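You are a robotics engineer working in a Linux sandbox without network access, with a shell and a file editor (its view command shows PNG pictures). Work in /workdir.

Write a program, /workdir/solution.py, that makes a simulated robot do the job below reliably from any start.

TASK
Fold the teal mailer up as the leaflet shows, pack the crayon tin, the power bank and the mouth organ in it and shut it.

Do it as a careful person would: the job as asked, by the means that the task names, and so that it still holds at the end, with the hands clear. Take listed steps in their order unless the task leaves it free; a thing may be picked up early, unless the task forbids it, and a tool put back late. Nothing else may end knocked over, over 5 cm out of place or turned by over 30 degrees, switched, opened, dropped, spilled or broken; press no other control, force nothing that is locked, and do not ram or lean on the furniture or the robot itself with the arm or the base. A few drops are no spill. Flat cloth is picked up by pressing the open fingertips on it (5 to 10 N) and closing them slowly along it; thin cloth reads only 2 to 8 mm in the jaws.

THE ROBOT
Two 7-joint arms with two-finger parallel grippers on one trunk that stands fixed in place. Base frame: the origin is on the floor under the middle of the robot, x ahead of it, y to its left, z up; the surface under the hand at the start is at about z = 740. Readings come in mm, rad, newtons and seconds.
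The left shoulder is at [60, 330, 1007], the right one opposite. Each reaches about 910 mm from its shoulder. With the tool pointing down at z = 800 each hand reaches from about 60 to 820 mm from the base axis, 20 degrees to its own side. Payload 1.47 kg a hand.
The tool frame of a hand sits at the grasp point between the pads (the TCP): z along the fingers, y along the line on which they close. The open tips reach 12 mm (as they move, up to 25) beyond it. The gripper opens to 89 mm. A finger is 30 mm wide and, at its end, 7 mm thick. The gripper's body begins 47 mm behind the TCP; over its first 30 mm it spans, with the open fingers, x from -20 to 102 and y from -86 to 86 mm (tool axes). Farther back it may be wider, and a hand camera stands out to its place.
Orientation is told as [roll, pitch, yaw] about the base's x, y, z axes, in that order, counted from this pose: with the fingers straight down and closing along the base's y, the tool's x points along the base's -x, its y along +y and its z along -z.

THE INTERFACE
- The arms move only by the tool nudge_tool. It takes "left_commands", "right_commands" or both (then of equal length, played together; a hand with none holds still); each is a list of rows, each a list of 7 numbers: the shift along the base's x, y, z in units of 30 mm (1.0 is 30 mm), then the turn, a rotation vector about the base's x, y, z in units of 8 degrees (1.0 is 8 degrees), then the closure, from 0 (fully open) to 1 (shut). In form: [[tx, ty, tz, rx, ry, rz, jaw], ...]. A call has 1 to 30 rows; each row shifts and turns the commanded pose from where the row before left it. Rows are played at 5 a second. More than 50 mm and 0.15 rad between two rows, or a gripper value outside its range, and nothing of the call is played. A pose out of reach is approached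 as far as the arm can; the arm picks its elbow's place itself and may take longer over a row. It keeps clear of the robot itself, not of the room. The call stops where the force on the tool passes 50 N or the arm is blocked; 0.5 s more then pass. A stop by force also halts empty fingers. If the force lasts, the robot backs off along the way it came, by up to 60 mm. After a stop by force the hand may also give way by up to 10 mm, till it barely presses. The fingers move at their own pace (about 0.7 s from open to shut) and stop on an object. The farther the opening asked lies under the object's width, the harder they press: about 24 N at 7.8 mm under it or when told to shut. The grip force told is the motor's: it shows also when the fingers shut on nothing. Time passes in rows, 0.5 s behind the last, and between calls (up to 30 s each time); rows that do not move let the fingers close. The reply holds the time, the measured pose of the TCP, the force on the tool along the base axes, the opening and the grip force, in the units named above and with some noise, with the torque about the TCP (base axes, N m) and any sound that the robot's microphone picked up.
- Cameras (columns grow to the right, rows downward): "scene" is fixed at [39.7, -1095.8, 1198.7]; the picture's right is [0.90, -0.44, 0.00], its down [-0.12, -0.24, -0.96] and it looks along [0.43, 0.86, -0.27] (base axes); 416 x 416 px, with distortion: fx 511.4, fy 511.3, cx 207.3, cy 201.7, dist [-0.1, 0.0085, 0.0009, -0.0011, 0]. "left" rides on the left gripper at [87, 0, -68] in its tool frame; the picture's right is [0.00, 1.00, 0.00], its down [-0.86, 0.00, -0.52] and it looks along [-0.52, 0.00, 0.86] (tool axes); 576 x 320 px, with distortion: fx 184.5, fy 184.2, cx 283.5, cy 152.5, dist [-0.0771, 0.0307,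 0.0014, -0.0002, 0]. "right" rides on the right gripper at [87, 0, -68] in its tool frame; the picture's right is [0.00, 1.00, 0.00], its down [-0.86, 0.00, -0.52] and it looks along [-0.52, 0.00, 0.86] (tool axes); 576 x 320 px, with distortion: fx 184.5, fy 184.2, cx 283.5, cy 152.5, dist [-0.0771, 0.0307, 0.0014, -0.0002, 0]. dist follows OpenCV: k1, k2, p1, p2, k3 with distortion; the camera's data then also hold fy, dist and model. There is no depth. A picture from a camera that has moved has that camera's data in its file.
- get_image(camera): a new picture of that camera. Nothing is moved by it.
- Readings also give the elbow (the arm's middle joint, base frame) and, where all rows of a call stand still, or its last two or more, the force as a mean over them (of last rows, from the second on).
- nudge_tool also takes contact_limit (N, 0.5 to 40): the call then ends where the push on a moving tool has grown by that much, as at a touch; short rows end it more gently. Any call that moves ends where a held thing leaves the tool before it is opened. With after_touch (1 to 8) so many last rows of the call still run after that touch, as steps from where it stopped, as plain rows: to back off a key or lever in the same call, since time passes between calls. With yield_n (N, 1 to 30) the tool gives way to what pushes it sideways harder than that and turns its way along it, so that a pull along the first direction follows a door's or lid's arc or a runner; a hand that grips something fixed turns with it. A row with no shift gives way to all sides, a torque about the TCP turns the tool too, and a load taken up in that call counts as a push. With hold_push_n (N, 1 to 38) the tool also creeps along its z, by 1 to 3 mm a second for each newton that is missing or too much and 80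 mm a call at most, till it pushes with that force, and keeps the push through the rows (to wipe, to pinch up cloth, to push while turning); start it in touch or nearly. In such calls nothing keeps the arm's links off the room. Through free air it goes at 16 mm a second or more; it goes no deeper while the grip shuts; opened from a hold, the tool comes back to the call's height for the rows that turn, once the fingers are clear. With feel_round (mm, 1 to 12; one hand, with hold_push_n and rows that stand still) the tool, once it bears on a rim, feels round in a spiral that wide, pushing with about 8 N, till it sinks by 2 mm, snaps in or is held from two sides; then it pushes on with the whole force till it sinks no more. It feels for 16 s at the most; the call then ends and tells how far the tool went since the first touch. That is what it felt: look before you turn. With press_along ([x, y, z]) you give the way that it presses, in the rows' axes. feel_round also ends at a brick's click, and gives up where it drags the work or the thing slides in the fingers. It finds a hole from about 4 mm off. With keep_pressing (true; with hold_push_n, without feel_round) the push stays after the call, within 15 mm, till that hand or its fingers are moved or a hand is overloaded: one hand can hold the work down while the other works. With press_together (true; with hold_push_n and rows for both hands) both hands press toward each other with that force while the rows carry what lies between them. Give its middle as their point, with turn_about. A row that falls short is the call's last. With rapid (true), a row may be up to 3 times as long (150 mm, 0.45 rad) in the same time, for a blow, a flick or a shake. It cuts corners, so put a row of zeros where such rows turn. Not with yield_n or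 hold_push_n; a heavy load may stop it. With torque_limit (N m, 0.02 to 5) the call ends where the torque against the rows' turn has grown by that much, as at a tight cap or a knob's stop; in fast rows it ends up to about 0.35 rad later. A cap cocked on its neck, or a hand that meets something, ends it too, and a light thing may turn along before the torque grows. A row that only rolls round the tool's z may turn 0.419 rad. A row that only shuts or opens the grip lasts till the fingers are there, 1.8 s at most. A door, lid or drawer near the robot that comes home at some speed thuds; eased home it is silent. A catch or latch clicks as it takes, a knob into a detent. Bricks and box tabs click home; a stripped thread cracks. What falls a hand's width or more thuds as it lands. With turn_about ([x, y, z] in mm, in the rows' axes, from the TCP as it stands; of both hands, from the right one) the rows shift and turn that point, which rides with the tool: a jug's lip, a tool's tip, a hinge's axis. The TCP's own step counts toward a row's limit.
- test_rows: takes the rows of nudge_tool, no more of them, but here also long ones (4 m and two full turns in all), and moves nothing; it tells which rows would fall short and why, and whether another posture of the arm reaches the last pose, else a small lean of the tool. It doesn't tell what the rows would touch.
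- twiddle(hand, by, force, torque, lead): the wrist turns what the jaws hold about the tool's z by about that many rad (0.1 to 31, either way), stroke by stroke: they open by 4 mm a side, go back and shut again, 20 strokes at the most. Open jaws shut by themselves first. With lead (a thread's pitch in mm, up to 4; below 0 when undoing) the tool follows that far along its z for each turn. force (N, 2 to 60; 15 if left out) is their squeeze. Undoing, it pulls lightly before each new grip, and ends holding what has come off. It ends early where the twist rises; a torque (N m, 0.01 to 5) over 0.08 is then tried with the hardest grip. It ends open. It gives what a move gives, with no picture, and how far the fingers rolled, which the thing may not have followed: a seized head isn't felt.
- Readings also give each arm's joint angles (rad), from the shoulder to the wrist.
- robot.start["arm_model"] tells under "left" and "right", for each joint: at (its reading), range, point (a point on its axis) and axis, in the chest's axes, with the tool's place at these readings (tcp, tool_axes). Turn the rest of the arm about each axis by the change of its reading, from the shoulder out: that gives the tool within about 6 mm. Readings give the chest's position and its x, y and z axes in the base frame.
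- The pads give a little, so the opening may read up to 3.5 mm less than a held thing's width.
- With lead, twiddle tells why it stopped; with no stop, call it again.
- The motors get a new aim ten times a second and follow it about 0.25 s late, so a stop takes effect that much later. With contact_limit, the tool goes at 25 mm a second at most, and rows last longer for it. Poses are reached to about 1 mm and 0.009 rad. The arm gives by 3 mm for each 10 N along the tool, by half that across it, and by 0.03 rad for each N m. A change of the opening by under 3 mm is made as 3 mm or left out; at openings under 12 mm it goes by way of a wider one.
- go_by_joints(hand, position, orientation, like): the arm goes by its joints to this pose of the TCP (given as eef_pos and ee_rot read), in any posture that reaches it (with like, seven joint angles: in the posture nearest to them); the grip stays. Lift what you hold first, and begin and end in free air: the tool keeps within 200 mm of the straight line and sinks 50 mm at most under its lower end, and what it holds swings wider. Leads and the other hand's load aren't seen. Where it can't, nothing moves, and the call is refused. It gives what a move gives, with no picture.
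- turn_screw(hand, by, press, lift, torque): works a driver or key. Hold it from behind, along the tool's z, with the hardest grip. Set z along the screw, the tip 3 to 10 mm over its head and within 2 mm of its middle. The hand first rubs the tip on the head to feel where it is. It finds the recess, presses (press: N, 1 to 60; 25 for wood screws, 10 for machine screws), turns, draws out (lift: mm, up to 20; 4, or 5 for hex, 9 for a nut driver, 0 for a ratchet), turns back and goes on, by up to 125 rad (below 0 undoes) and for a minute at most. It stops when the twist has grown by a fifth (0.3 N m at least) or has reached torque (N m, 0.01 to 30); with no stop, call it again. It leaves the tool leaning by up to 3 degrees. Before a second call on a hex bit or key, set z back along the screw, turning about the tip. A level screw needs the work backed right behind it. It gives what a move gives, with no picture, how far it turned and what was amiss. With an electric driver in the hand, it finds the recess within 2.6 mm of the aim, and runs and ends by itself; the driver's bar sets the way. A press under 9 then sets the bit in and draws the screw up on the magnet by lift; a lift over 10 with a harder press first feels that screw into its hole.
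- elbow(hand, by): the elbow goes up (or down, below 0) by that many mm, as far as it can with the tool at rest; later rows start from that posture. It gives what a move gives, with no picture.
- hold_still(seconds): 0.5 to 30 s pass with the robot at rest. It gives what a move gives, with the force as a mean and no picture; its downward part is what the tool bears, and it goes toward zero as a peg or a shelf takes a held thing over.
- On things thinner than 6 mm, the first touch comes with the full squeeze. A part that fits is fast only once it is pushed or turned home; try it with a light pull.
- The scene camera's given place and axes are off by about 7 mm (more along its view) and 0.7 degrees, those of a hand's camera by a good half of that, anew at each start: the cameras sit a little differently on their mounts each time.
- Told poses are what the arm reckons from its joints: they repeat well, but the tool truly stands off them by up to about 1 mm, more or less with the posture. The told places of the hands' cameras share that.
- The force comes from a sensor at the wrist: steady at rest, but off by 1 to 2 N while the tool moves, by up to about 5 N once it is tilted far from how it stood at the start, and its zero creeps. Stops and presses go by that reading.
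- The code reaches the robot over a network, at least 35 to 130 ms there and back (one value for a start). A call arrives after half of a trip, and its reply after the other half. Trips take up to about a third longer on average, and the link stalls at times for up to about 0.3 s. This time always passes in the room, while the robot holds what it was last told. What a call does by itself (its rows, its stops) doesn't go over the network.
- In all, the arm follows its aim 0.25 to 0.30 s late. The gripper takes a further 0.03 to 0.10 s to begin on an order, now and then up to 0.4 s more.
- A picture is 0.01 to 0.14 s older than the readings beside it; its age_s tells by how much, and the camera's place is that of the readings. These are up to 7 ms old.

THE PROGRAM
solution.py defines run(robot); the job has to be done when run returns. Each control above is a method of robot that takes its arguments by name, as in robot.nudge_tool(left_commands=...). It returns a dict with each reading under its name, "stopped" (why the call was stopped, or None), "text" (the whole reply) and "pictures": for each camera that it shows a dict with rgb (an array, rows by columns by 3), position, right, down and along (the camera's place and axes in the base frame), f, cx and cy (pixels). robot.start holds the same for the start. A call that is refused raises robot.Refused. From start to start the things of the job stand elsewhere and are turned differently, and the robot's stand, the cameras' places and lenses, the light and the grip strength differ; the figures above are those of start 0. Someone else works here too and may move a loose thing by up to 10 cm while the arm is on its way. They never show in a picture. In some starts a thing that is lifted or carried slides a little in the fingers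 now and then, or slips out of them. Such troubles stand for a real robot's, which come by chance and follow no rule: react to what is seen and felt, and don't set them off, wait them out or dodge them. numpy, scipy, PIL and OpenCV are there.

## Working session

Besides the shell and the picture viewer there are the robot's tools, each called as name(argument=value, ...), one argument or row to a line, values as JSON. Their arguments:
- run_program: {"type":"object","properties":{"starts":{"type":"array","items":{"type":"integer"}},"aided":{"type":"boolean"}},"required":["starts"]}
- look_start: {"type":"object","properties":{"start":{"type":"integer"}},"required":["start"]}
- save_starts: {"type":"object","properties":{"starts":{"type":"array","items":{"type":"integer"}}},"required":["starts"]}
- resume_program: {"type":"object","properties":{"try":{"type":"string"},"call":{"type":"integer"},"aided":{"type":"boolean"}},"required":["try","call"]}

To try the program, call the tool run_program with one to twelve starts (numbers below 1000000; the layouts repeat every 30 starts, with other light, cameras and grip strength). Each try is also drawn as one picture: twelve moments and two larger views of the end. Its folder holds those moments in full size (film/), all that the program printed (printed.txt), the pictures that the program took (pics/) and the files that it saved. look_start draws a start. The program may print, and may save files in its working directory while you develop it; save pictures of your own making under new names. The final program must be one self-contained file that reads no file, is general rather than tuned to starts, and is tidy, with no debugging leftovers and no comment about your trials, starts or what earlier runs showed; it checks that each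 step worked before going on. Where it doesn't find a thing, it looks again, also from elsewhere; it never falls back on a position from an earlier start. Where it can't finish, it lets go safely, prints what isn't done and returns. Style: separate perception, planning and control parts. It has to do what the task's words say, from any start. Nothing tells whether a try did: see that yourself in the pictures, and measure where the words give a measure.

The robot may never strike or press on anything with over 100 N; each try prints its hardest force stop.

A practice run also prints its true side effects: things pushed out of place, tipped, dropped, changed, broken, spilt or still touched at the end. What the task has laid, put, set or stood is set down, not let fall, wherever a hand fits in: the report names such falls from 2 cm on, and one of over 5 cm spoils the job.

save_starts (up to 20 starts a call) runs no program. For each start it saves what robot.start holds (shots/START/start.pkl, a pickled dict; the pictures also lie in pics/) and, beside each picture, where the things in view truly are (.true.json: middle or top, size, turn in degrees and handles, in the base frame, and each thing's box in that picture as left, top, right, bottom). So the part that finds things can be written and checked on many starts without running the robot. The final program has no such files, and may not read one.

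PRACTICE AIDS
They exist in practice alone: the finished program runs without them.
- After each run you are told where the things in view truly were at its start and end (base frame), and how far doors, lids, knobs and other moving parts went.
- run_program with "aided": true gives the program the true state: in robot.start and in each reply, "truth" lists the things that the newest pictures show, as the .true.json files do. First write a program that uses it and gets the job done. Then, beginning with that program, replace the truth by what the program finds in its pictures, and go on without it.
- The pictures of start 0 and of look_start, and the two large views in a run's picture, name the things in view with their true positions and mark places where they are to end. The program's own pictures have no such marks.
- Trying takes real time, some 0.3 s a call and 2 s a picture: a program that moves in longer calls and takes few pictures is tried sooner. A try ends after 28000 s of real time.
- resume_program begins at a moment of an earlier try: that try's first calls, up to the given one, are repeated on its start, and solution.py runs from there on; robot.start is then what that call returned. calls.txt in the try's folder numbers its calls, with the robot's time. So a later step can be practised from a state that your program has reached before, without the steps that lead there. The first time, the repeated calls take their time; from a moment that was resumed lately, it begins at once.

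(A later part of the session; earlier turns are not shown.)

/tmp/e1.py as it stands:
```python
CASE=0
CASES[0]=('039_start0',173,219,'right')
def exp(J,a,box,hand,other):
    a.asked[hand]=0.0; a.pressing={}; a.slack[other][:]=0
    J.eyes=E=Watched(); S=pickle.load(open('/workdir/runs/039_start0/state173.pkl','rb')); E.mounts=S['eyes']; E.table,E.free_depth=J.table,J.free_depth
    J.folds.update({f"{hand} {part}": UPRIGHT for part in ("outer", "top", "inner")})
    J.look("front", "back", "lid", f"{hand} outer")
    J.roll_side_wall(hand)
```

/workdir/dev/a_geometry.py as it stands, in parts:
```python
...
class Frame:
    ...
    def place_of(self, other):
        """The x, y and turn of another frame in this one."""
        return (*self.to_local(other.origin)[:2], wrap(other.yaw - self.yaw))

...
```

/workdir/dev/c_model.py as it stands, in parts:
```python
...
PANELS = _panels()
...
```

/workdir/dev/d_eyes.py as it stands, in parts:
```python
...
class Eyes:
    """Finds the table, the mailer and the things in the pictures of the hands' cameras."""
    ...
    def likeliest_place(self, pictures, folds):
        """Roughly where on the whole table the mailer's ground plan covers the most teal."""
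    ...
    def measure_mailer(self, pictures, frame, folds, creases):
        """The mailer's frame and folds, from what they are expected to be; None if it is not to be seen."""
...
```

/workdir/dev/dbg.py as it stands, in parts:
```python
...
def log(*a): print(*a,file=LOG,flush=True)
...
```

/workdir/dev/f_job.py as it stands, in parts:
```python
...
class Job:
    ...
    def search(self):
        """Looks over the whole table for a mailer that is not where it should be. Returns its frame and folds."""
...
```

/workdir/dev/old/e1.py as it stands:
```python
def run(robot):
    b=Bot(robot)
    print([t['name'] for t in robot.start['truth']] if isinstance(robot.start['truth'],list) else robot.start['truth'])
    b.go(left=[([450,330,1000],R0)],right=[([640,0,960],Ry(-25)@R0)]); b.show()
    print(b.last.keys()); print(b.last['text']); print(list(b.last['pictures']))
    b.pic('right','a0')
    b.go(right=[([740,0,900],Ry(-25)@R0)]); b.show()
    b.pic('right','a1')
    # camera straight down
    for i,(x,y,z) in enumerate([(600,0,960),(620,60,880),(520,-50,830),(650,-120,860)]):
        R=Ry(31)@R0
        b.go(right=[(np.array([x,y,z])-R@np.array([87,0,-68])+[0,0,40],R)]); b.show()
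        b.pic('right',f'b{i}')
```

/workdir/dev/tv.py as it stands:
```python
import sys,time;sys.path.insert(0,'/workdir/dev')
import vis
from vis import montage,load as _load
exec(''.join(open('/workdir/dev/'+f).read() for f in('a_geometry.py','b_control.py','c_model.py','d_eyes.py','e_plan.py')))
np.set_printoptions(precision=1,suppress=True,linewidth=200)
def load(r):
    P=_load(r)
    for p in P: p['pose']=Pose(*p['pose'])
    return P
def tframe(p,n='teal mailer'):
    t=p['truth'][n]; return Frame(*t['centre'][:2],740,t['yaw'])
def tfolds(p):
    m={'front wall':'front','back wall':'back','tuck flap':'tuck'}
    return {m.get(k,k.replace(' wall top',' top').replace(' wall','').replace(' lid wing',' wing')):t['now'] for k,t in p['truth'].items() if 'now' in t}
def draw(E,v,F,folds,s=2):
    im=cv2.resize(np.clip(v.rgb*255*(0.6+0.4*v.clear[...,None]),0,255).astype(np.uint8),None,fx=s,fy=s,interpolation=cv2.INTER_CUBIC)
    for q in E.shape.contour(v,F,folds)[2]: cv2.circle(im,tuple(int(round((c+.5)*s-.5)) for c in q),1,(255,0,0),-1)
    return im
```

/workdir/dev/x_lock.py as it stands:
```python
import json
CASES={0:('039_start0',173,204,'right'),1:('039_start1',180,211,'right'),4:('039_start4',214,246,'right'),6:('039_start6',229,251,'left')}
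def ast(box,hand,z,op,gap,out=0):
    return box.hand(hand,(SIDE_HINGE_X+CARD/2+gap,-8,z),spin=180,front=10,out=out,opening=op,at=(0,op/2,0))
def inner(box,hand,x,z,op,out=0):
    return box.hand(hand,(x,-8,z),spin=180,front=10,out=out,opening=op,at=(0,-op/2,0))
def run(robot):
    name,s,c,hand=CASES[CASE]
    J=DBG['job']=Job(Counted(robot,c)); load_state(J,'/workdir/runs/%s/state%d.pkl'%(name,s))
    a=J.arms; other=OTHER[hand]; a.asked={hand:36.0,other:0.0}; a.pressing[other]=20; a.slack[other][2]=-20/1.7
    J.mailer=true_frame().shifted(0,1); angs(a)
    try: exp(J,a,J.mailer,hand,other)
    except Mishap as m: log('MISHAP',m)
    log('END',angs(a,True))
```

resume_program(
  try="039_start0",
  call=219,
  aided=true,
)

```text
start 0: the program crashed; ended at 481 s after 0 calls; force stops 0; side effects: none; picture: runs/045_start0/film.png
truly, at the start (base frame, mm): teal mailer middle [599.0, 22.0, 741.0], turned -152.0 degrees; crayon tin middle [447.0, -236.0, 748.0], turned 126.0 degrees; teal mailer inside top [601.0, 18.0, 743.0], turned -152.0 degrees; power bank middle [559.0, -299.0, 748.0], turned 149.0 degrees; mouth organ middle [431.0, 405.0, 749.0], turned -43.0 degrees; teal mailer front wall middle [558.0, 100.0, 741.0], turned to 0.0 degrees (shut 90.0, open 0.0); teal mailer right front ear middle [457.0, 46.0, 741.0], turned to -0.0 degrees (shut 90.0, open 0.0); teal mailer left front ear middle [660.0, 153.0, 741.0], turned to -0.0 degrees (shut 90.0, open 0.0); teal mailer right inner wall middle [425.0, -70.0, 741.0], turned to 0.0 degrees (shut 90.0, open 0.0); teal mailer right wall top middle [456.0, -53.0, 741.0], turned to 0.0 degrees (shut 90.0, open 0.0); teal mailer right outer wall middle [488.0, -37.0, 741.0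], turned to -0.0 degrees (shut 90.0, open 0.0); teal mailer right back ear middle [538.0, -109.0, 741.0], turned to 0.0 degrees (shut 90.0, open 0.0); teal mailer left outer wall middle [711.0, 80.0, 741.0], turned to -0.0 degrees (shut 90.0, open 0.0); teal mailer right lid wing middle [587.0, -184.0, 741.0], turned to 0.0 degrees (shut 90.0, open 0.0); teal mailer left wall top middle [743.0, 97.0, 741.0], turned to 0.0 degrees (shut 90.0, open 0.0); teal mailer left inner wall middle [774.0, 113.0, 741.0], turned to 0.0 degrees (shut 90.0, open 0.0)
truly, at the end (base frame, mm): teal mailer middle [357.0, -28.0, 741.0], turned -89.0 degrees; crayon tin middle [449.0, -410.0, 748.0], turned 125.0 degrees; teal mailer inside top [361.0, -28.0, 743.0], turned -89.0 degrees; power bank middle [586.0, -410.0, 748.0], turned 149.0 degrees; mouth organ middle [431.0, 405.0, 749.0], turned -43.0 degrees; teal mailer right inner wall middle [359.0, -131.0, 814.0], turned to 43.9 degrees (shut 90.0, open 0.0); teal mailer right wall top middle [360.0, -160.0, 796.0], turned to 56.8 degrees (shut 90.0, open 0.0); teal mailer right front ear middle [327.0, -119.0, 773.0], turned to 89.2 degrees (shut 90.0, open 0.0); teal mailer left back ear middle [387.0, 62.0, 773.0], turned to 90.7 degrees (shut 90.0, open 0.0); teal mailer right back ear middle [390.0, -117.0, 773.0], turned to 90.2 degrees (shut 90.0, open 0.0); teal mailer left front ear middle [324.0, 61.0, 773.0], turned to 90.0 degrees (shut 90.0, open 0.0); teal mailer right outer wall middle [359.0, -141.0, 767.0], turned to 51.6 degrees (shut 90.0, open 0.0); teal mailer lid middle [452.0, -26.0, 846.0], turned to -43.3 degrees (shut 90.0, open 0.0); teal mailer right lid wing middle [454.0, -132.0, 847.0], turned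 to 1.2 degrees (shut 90.0, open 0.0); teal mailer left lid wing middle [450.0, 80.0, 846.0], turned to 0.0 degrees (shut 90.0, open 0.0); teal mailer back wall middle [414.0, -27.0, 774.0], turned to 89.6 degrees (shut 90.0, open 0.0)
truly, parts that move: teal mailer front wall turns from 90 (shut) to 0 (open) degrees: 0 at the start, 0 to 89.3 on the way, 89.2 at the end; teal mailer right front ear turns from 90 (shut) to 0 (open) degrees: -0 at the start, -0 to 96.6 on the way, 89.2 at the end; teal mailer left front ear turns from 90 (shut) to 0 (open) degrees: -0 at the start, -0 to 90.1 on the way, 90 at the end; teal mailer right inner wall turns from 90 (shut) to 0 (open) degrees: 0 at the start, 0 to 79.8 on the way, 43.9 at the end; teal mailer right wall top turns from 90 (shut) to 0 (open) degrees: 0 at the start, 0 to 99.4 on the way, 56.8 at the end; teal mailer right outer wall turns from 90 (shut) to 0 (open) degrees: -0 at the start, -0 to 90.3 on the way, 51.6 at the end; teal mailer right back ear turns from 90 (shut) to 0 (open) degrees: 0 at the start, 0 to 96.6 on the way, 90.2 at the end; teal mailer left outer wall turns from 90 (shut) to 0 (open) degrees: -0 at the start, -0 to 1.5 on the way, 0.6 at the end
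Traceback (most recent call last):
  File "solution.py", line 1767, in run
    try: exp(J,a,J.mailer,hand,other)
         ~~~^^^^^^^^^^^^^^^^^^^^^^^^^
  File "solution.py", line 1774, in exp
    J.eyes=E=Watched(); S=pickle.load(open('/workdir/runs/039_start0/state173.pkl','rb')); E.mounts=S['eyes']; E.table,E.free_depth=J.table,J.free_depth
             ^^^^^^^
NameError: name 'Watched' is not defined
```

```bash
cd /workdir; cut -c1-150 runs/045_start0/log.txt
```

```text
(no output)
```

```bash
cd /workdir; ./mk dev/stub.py dev/x_lock.py /tmp/e1.py
```

```text
(no output)
```

resume_program(
  try="039_start0",
  call=219,
  aided=true,
)

```text
start 0: the program ran to its end; ended at 529 s after 26 calls; force stops 0; side effects: none; picture: runs/046_start0/film.png
truly, at the start (base frame, mm): teal mailer middle [599.0, 22.0, 741.0], turned -152.0 degrees; crayon tin middle [447.0, -236.0, 748.0], turned 126.0 degrees; teal mailer inside top [601.0, 18.0, 743.0], turned -152.0 degrees; power bank middle [559.0, -299.0, 748.0], turned 149.0 degrees; mouth organ middle [431.0, 405.0, 749.0], turned -43.0 degrees; teal mailer front wall middle [558.0, 100.0, 741.0], turned to 0.0 degrees (shut 90.0, open 0.0); teal mailer right front ear middle [457.0, 46.0, 741.0], turned to -0.0 degrees (shut 90.0, open 0.0); teal mailer left front ear middle [660.0, 153.0, 741.0], turned to -0.0 degrees (shut 90.0, open 0.0); teal mailer right inner wall middle [425.0, -70.0, 741.0], turned to 0.0 degrees (shut 90.0, open 0.0); teal mailer right wall top middle [456.0, -53.0, 741.0], turned to 0.0 degrees (shut 90.0, open 0.0); teal mailer right outer wall middle [488.0, -37.0, 741.0], turned to -0.0 degrees (shut 90.0, open 0.0); teal mailer right back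 ear middle [538.0, -109.0, 741.0], turned to 0.0 degrees (shut 90.0, open 0.0); teal mailer left outer wall middle [711.0, 80.0, 741.0], turned to -0.0 degrees (shut 90.0, open 0.0); teal mailer right lid wing middle [587.0, -184.0, 741.0], turned to 0.0 degrees (shut 90.0, open 0.0); teal mailer left wall top middle [743.0, 97.0, 741.0], turned to 0.0 degrees (shut 90.0, open 0.0); teal mailer left inner wall middle [774.0, 113.0, 741.0], turned to 0.0 degrees (shut 90.0, open 0.0)
truly, at the end (base frame, mm): teal mailer middle [355.0, -28.0, 741.0], turned -89.0 degrees; crayon tin middle [449.0, -410.0, 748.0], turned 125.0 degrees; teal mailer inside top [359.0, -28.0, 743.0], turned -89.0 degrees; power bank middle [586.0, -410.0, 748.0], turned 149.0 degrees; mouth organ middle [431.0, 405.0, 749.0], turned -43.0 degrees; teal mailer left lid wing middle [448.0, 80.0, 846.0], turned to 0.0 degrees (shut 90.0, open 0.0); teal mailer right lid wing middle [453.0, -132.0, 847.0], turned to 1.2 degrees (shut 90.0, open 0.0); teal mailer tuck flap middle [508.0, -24.0, 907.0], turned to -0.0 degrees (shut 90.0, open 0.0); teal mailer right wall top middle [357.0, -118.0, 806.0], turned to 93.2 degrees (shut 90.0, open 0.0); teal mailer lid middle [451.0, -26.0, 846.0], turned to -43.3 degrees (shut 90.0, open 0.0); teal mailer left back ear middle [385.0, 63.0, 773.0], turned to 90.7 degrees (shut 90.0, open 0.0); teal mailer right outer wall middle [357.0, -121.0, 774.0], turned to 89.6 degrees (shut 90.0, open 0.0); teal mailer right inner wall middle [357.0, -114.0, 774.0], turned to 86.1 degrees (shut 90.0, open 0.0); teal mailer left front ear middle [322.0, 61.0, 773.0], turned to 90.0 degrees (shut 90.0, open 0.0); teal mailer back wall middle [412.0, -27.0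, 774.0], turned to 89.5 degrees (shut 90.0, open 0.0); teal mailer left outer wall middle [353.0, 98.0, 742.0], turned to 0.4 degrees (shut 90.0, open 0.0)
truly, parts that move: teal mailer front wall turns from 90 (shut) to 0 (open) degrees: 0 at the start, 0 to 89.2 on the way, 89.2 at the end; teal mailer right front ear turns from 90 (shut) to 0 (open) degrees: -0 at the start, -0 to 89.7 on the way, 89.5 at the end; teal mailer left front ear turns from 90 (shut) to 0 (open) degrees: -0 at the start, -0 to 90 on the way, 90 at the end; teal mailer right inner wall turns from 90 (shut) to 0 (open) degrees: 0 at the start, 0 to 109.3 on the way, 86.1 at the end; teal mailer right wall top turns from 90 (shut) to 0 (open) degrees: 0 at the start, 0 to 94.3 on the way, 93.2 at the end; teal mailer right outer wall turns from 90 (shut) to 0 (open) degrees: -0 at the start, -0 to 90.2 on the way, 89.6 at the end; teal mailer right back ear turns from 90 (shut) to 0 (open) degrees: 0 at the start, 0 to 90.2 on the way, 89.5 at the end; teal mailer left outer wall turns from 90 (shut) to 0 (open) degrees: -0 at the start, -0 to 0.6 on the way, 0.4 at the end
```

```bash
cd /workdir; cut -c1-150 runs/046_start0/log.txt
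```

```text
#220 486s look:1197 l(-130,61,240) r(130,55,240) M(0,-1,1)y0 t0 tin(449,-410,748)y125 t0 bank(586,-410,748)y149 t0 organ(431,405,749)y-43 t0 
SEE 0.1,-0.3,-0.1 f=89(89) b=89(90) Lid=-43(-43) Ro=51(52)
#223 491s roll_side_wa:1512 l(-40,2,86) r(169,-8,101) o46 M(0,0,1)y0 t0 
INPLACE True 158 7
#226 493s roll_side_wa:1513 l(-41,3,13) 
#227 494s roll_side_wa:1513 l(-41,4,7) F(0,0,3) 
#229 496s roll_side_wa:hold l(-40,4,6) F(-1,0,18) M(0,1,1)y0 t0 
#230 501s roll_side_wa:1515 r(73,-8,56) o46 RiW=48 RoW=89 RWt=64
#231 504s narrow_on_wa:1562 r(77,-8,56) o36 RiW=52 RWt=69
#232 505s roll_side_wa:hold l(-41,3,7) F(1,2,9) M(0,0,1)y0 t0 
#233 507s squeeze_wall:1567 r(79,-8,32) o36 RiW=64 RWt=83
#234 510s narrow_on_wa:1562 r(85,-7,32) o20 RiW=74 RWt=90
#235 512s squeeze_wall:1569 r(85,-7,32) F(3,0,2) o19 M(0,0,2)y0 t0 RiW=81 RWt=85
#236 514s squeeze_wall:1574 r(90,-8,34) o10 M(0,-1,2)y0 t0 RiW=109 RWt=71
#237 516s squeeze_wall:1578 r(89,-8,34) o40 M(0,-1,1)y0 t0 RiW=100 RWt=79
#238 518s squeeze_wall:1579 r(90,-9,105) o40 
#239 519s lock_flap:1587 r(86,-2,72) 
#240 522s lock_flap:pres r(83,0,66) F(1,-5,22) RiW=86 RWt=94 SOUND heard: click, click
#241 523s lock_flap:1589 r(87,-2,100) 
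#242 524s roll_side_wa:1524 l(-41,4,98) M(0,-2,1)y0 t0 
#243 529s look:1197 l(-129,60,240) r(130,56,239) 
SEE 0.5,0.8,0.4 f=89(89) b=89(90) Lid=-43(-43) Ro=88(90)
END bW=90 fW=89 LbE=91 LfE=90 Lid=-43 RbE=90 RfE=90 RiW=86 RoW=90 RWt=93
```

```bash
cd /workdir; cat > /tmp/t6.py <<'EOF'
exec(open('/workdir/dev/tv.py').read())
import pickle
P=load('039_start2'); S=pickle.load(open('/workdir/runs/039_start2/state14.pkl','rb'))
E=Eyes(); E.mounts=S['eyes']; ps=P[-8:]; folds={n:0.0 for n in PANELS}
t=time.time(); g=E.likeliest_place(ps,folds); F=tframe(ps[-1]); print(np.array(F.place_of(g)),time.time()-t)
r=E.measure_mailer(ps,g,folds,[]); print(r and np.array(F.place_of(r[0])),time.time()-t)
import glob
for run in sorted(glob.glob('/workdir/runs/03[89]_*')):
    name=run.split('/')[-1]; P=load(name); S=pickle.load(open(sorted(glob.glob(run+'/state*.pkl'))[0],'rb')); E.mounts=S['eyes']
    idx=[i for i,p in enumerate(P) if p['who'].startswith('survey_pictures') and i>8]
    for i in idx[::8]:
        ps=P[i:i+8]; F=tframe(ps[-1]); f=ps[0]['folds']; g=E.likeliest_place(ps,f); r=E.measure_mailer(ps,g,f,[])
        print(name,ps[0]['call'],round(f['back']),round(ps[-1]['truth']['teal mailer']['tilt']),np.array(F.place_of(g)),r and np.array(F.place_of(r[0])))
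P=load('039_start5'); S=pickle.load(open(sorted(glob.glob('/workdir/runs/039_start5/state*.pkl'))[0],'rb')); E.mounts=S['eyes']
idx=[i for i,p in enumerate(P) if p['who'].startswith('look')][::2]
for i in idx[4::2]:
    ps=P[i:i+2]; F=tframe(ps[-1]); f=ps[0]['folds']; g=E.likeliest_place(ps,f); r=E.measure_mailer(ps,g,f,[])
    print(ps[0]['who'],np.array(F.place_of(g)),r and np.array(F.place_of(r[0])))
EOF
python3 /tmp/t6.py
```

```text
[-1.1 -1.7  0. ] 0.22365522384643555
[ 0.7 -0.6 -0.4] 0.6431534290313721
038_start24 221 83 93 [-134.2  588.   -20. ] None
039_start0 251 90 54 [ 57.7 156.4 106. ] None
039_start1 258 89 57 [ 54.2 151.1 105. ] None
039_start2 53 0 0 [-1.1 -1.7  0. ] [ 0.7 -0.6 -0.4]
039_start4 38 -1 0 [-0.1  1.4  1. ] [ 0.2 -0.4  0.2]
039_start4 294 89 154 [-635.3  -62.   -17. ] None
039_start6 298 91 57 [ 3.4 73.   0. ] None
look<fold_front_wall [-0.2 -4.  -1. ] [-0.4  1.7 -0.2]
look<fold_back_ear [ 0.8 -4.  -1. ] None
look<fold_back_ear [-0.2 -3.  -1. ] [-0.2  2.2 -0.3]
look<roll_side_wall [ -5.2 -12.9  -3. ] None
look<push_back [-334.5  199.2  -89. ] None
look<pack [-334.6  204.2  -89. ] None
look<approach [-339.5  199.1  -89. ] None
look<crease_wings [261.8 128.6 -85. ] None
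```

```bash
cd /workdir; ./mk dev/stub.py
cat > /tmp/sum.sh <<'EOF'
#!/bin/bash
# short digest of runs: sum.sh 047
cd /workdir
for r in runs/$1_*; do echo "## $r $(grep -c . $r/log.txt) lines, $(grep -o '^#[0-9]* [0-9]*s' $r/log.txt | tail -1)"; cut -c1-200 $r/printed.txt | head -8
grep -E "STOP|thud|SEE none|None|INPLACE False" $r/log.txt | grep -v "set_down:touc\|square_walls:pres" | cut -c1-170 | head -${2:-6}; tail -1 $r/log.txt | cut -c1-200; done
EOF
chmod +x /tmp/sum.sh
```

```text
(no output)
```

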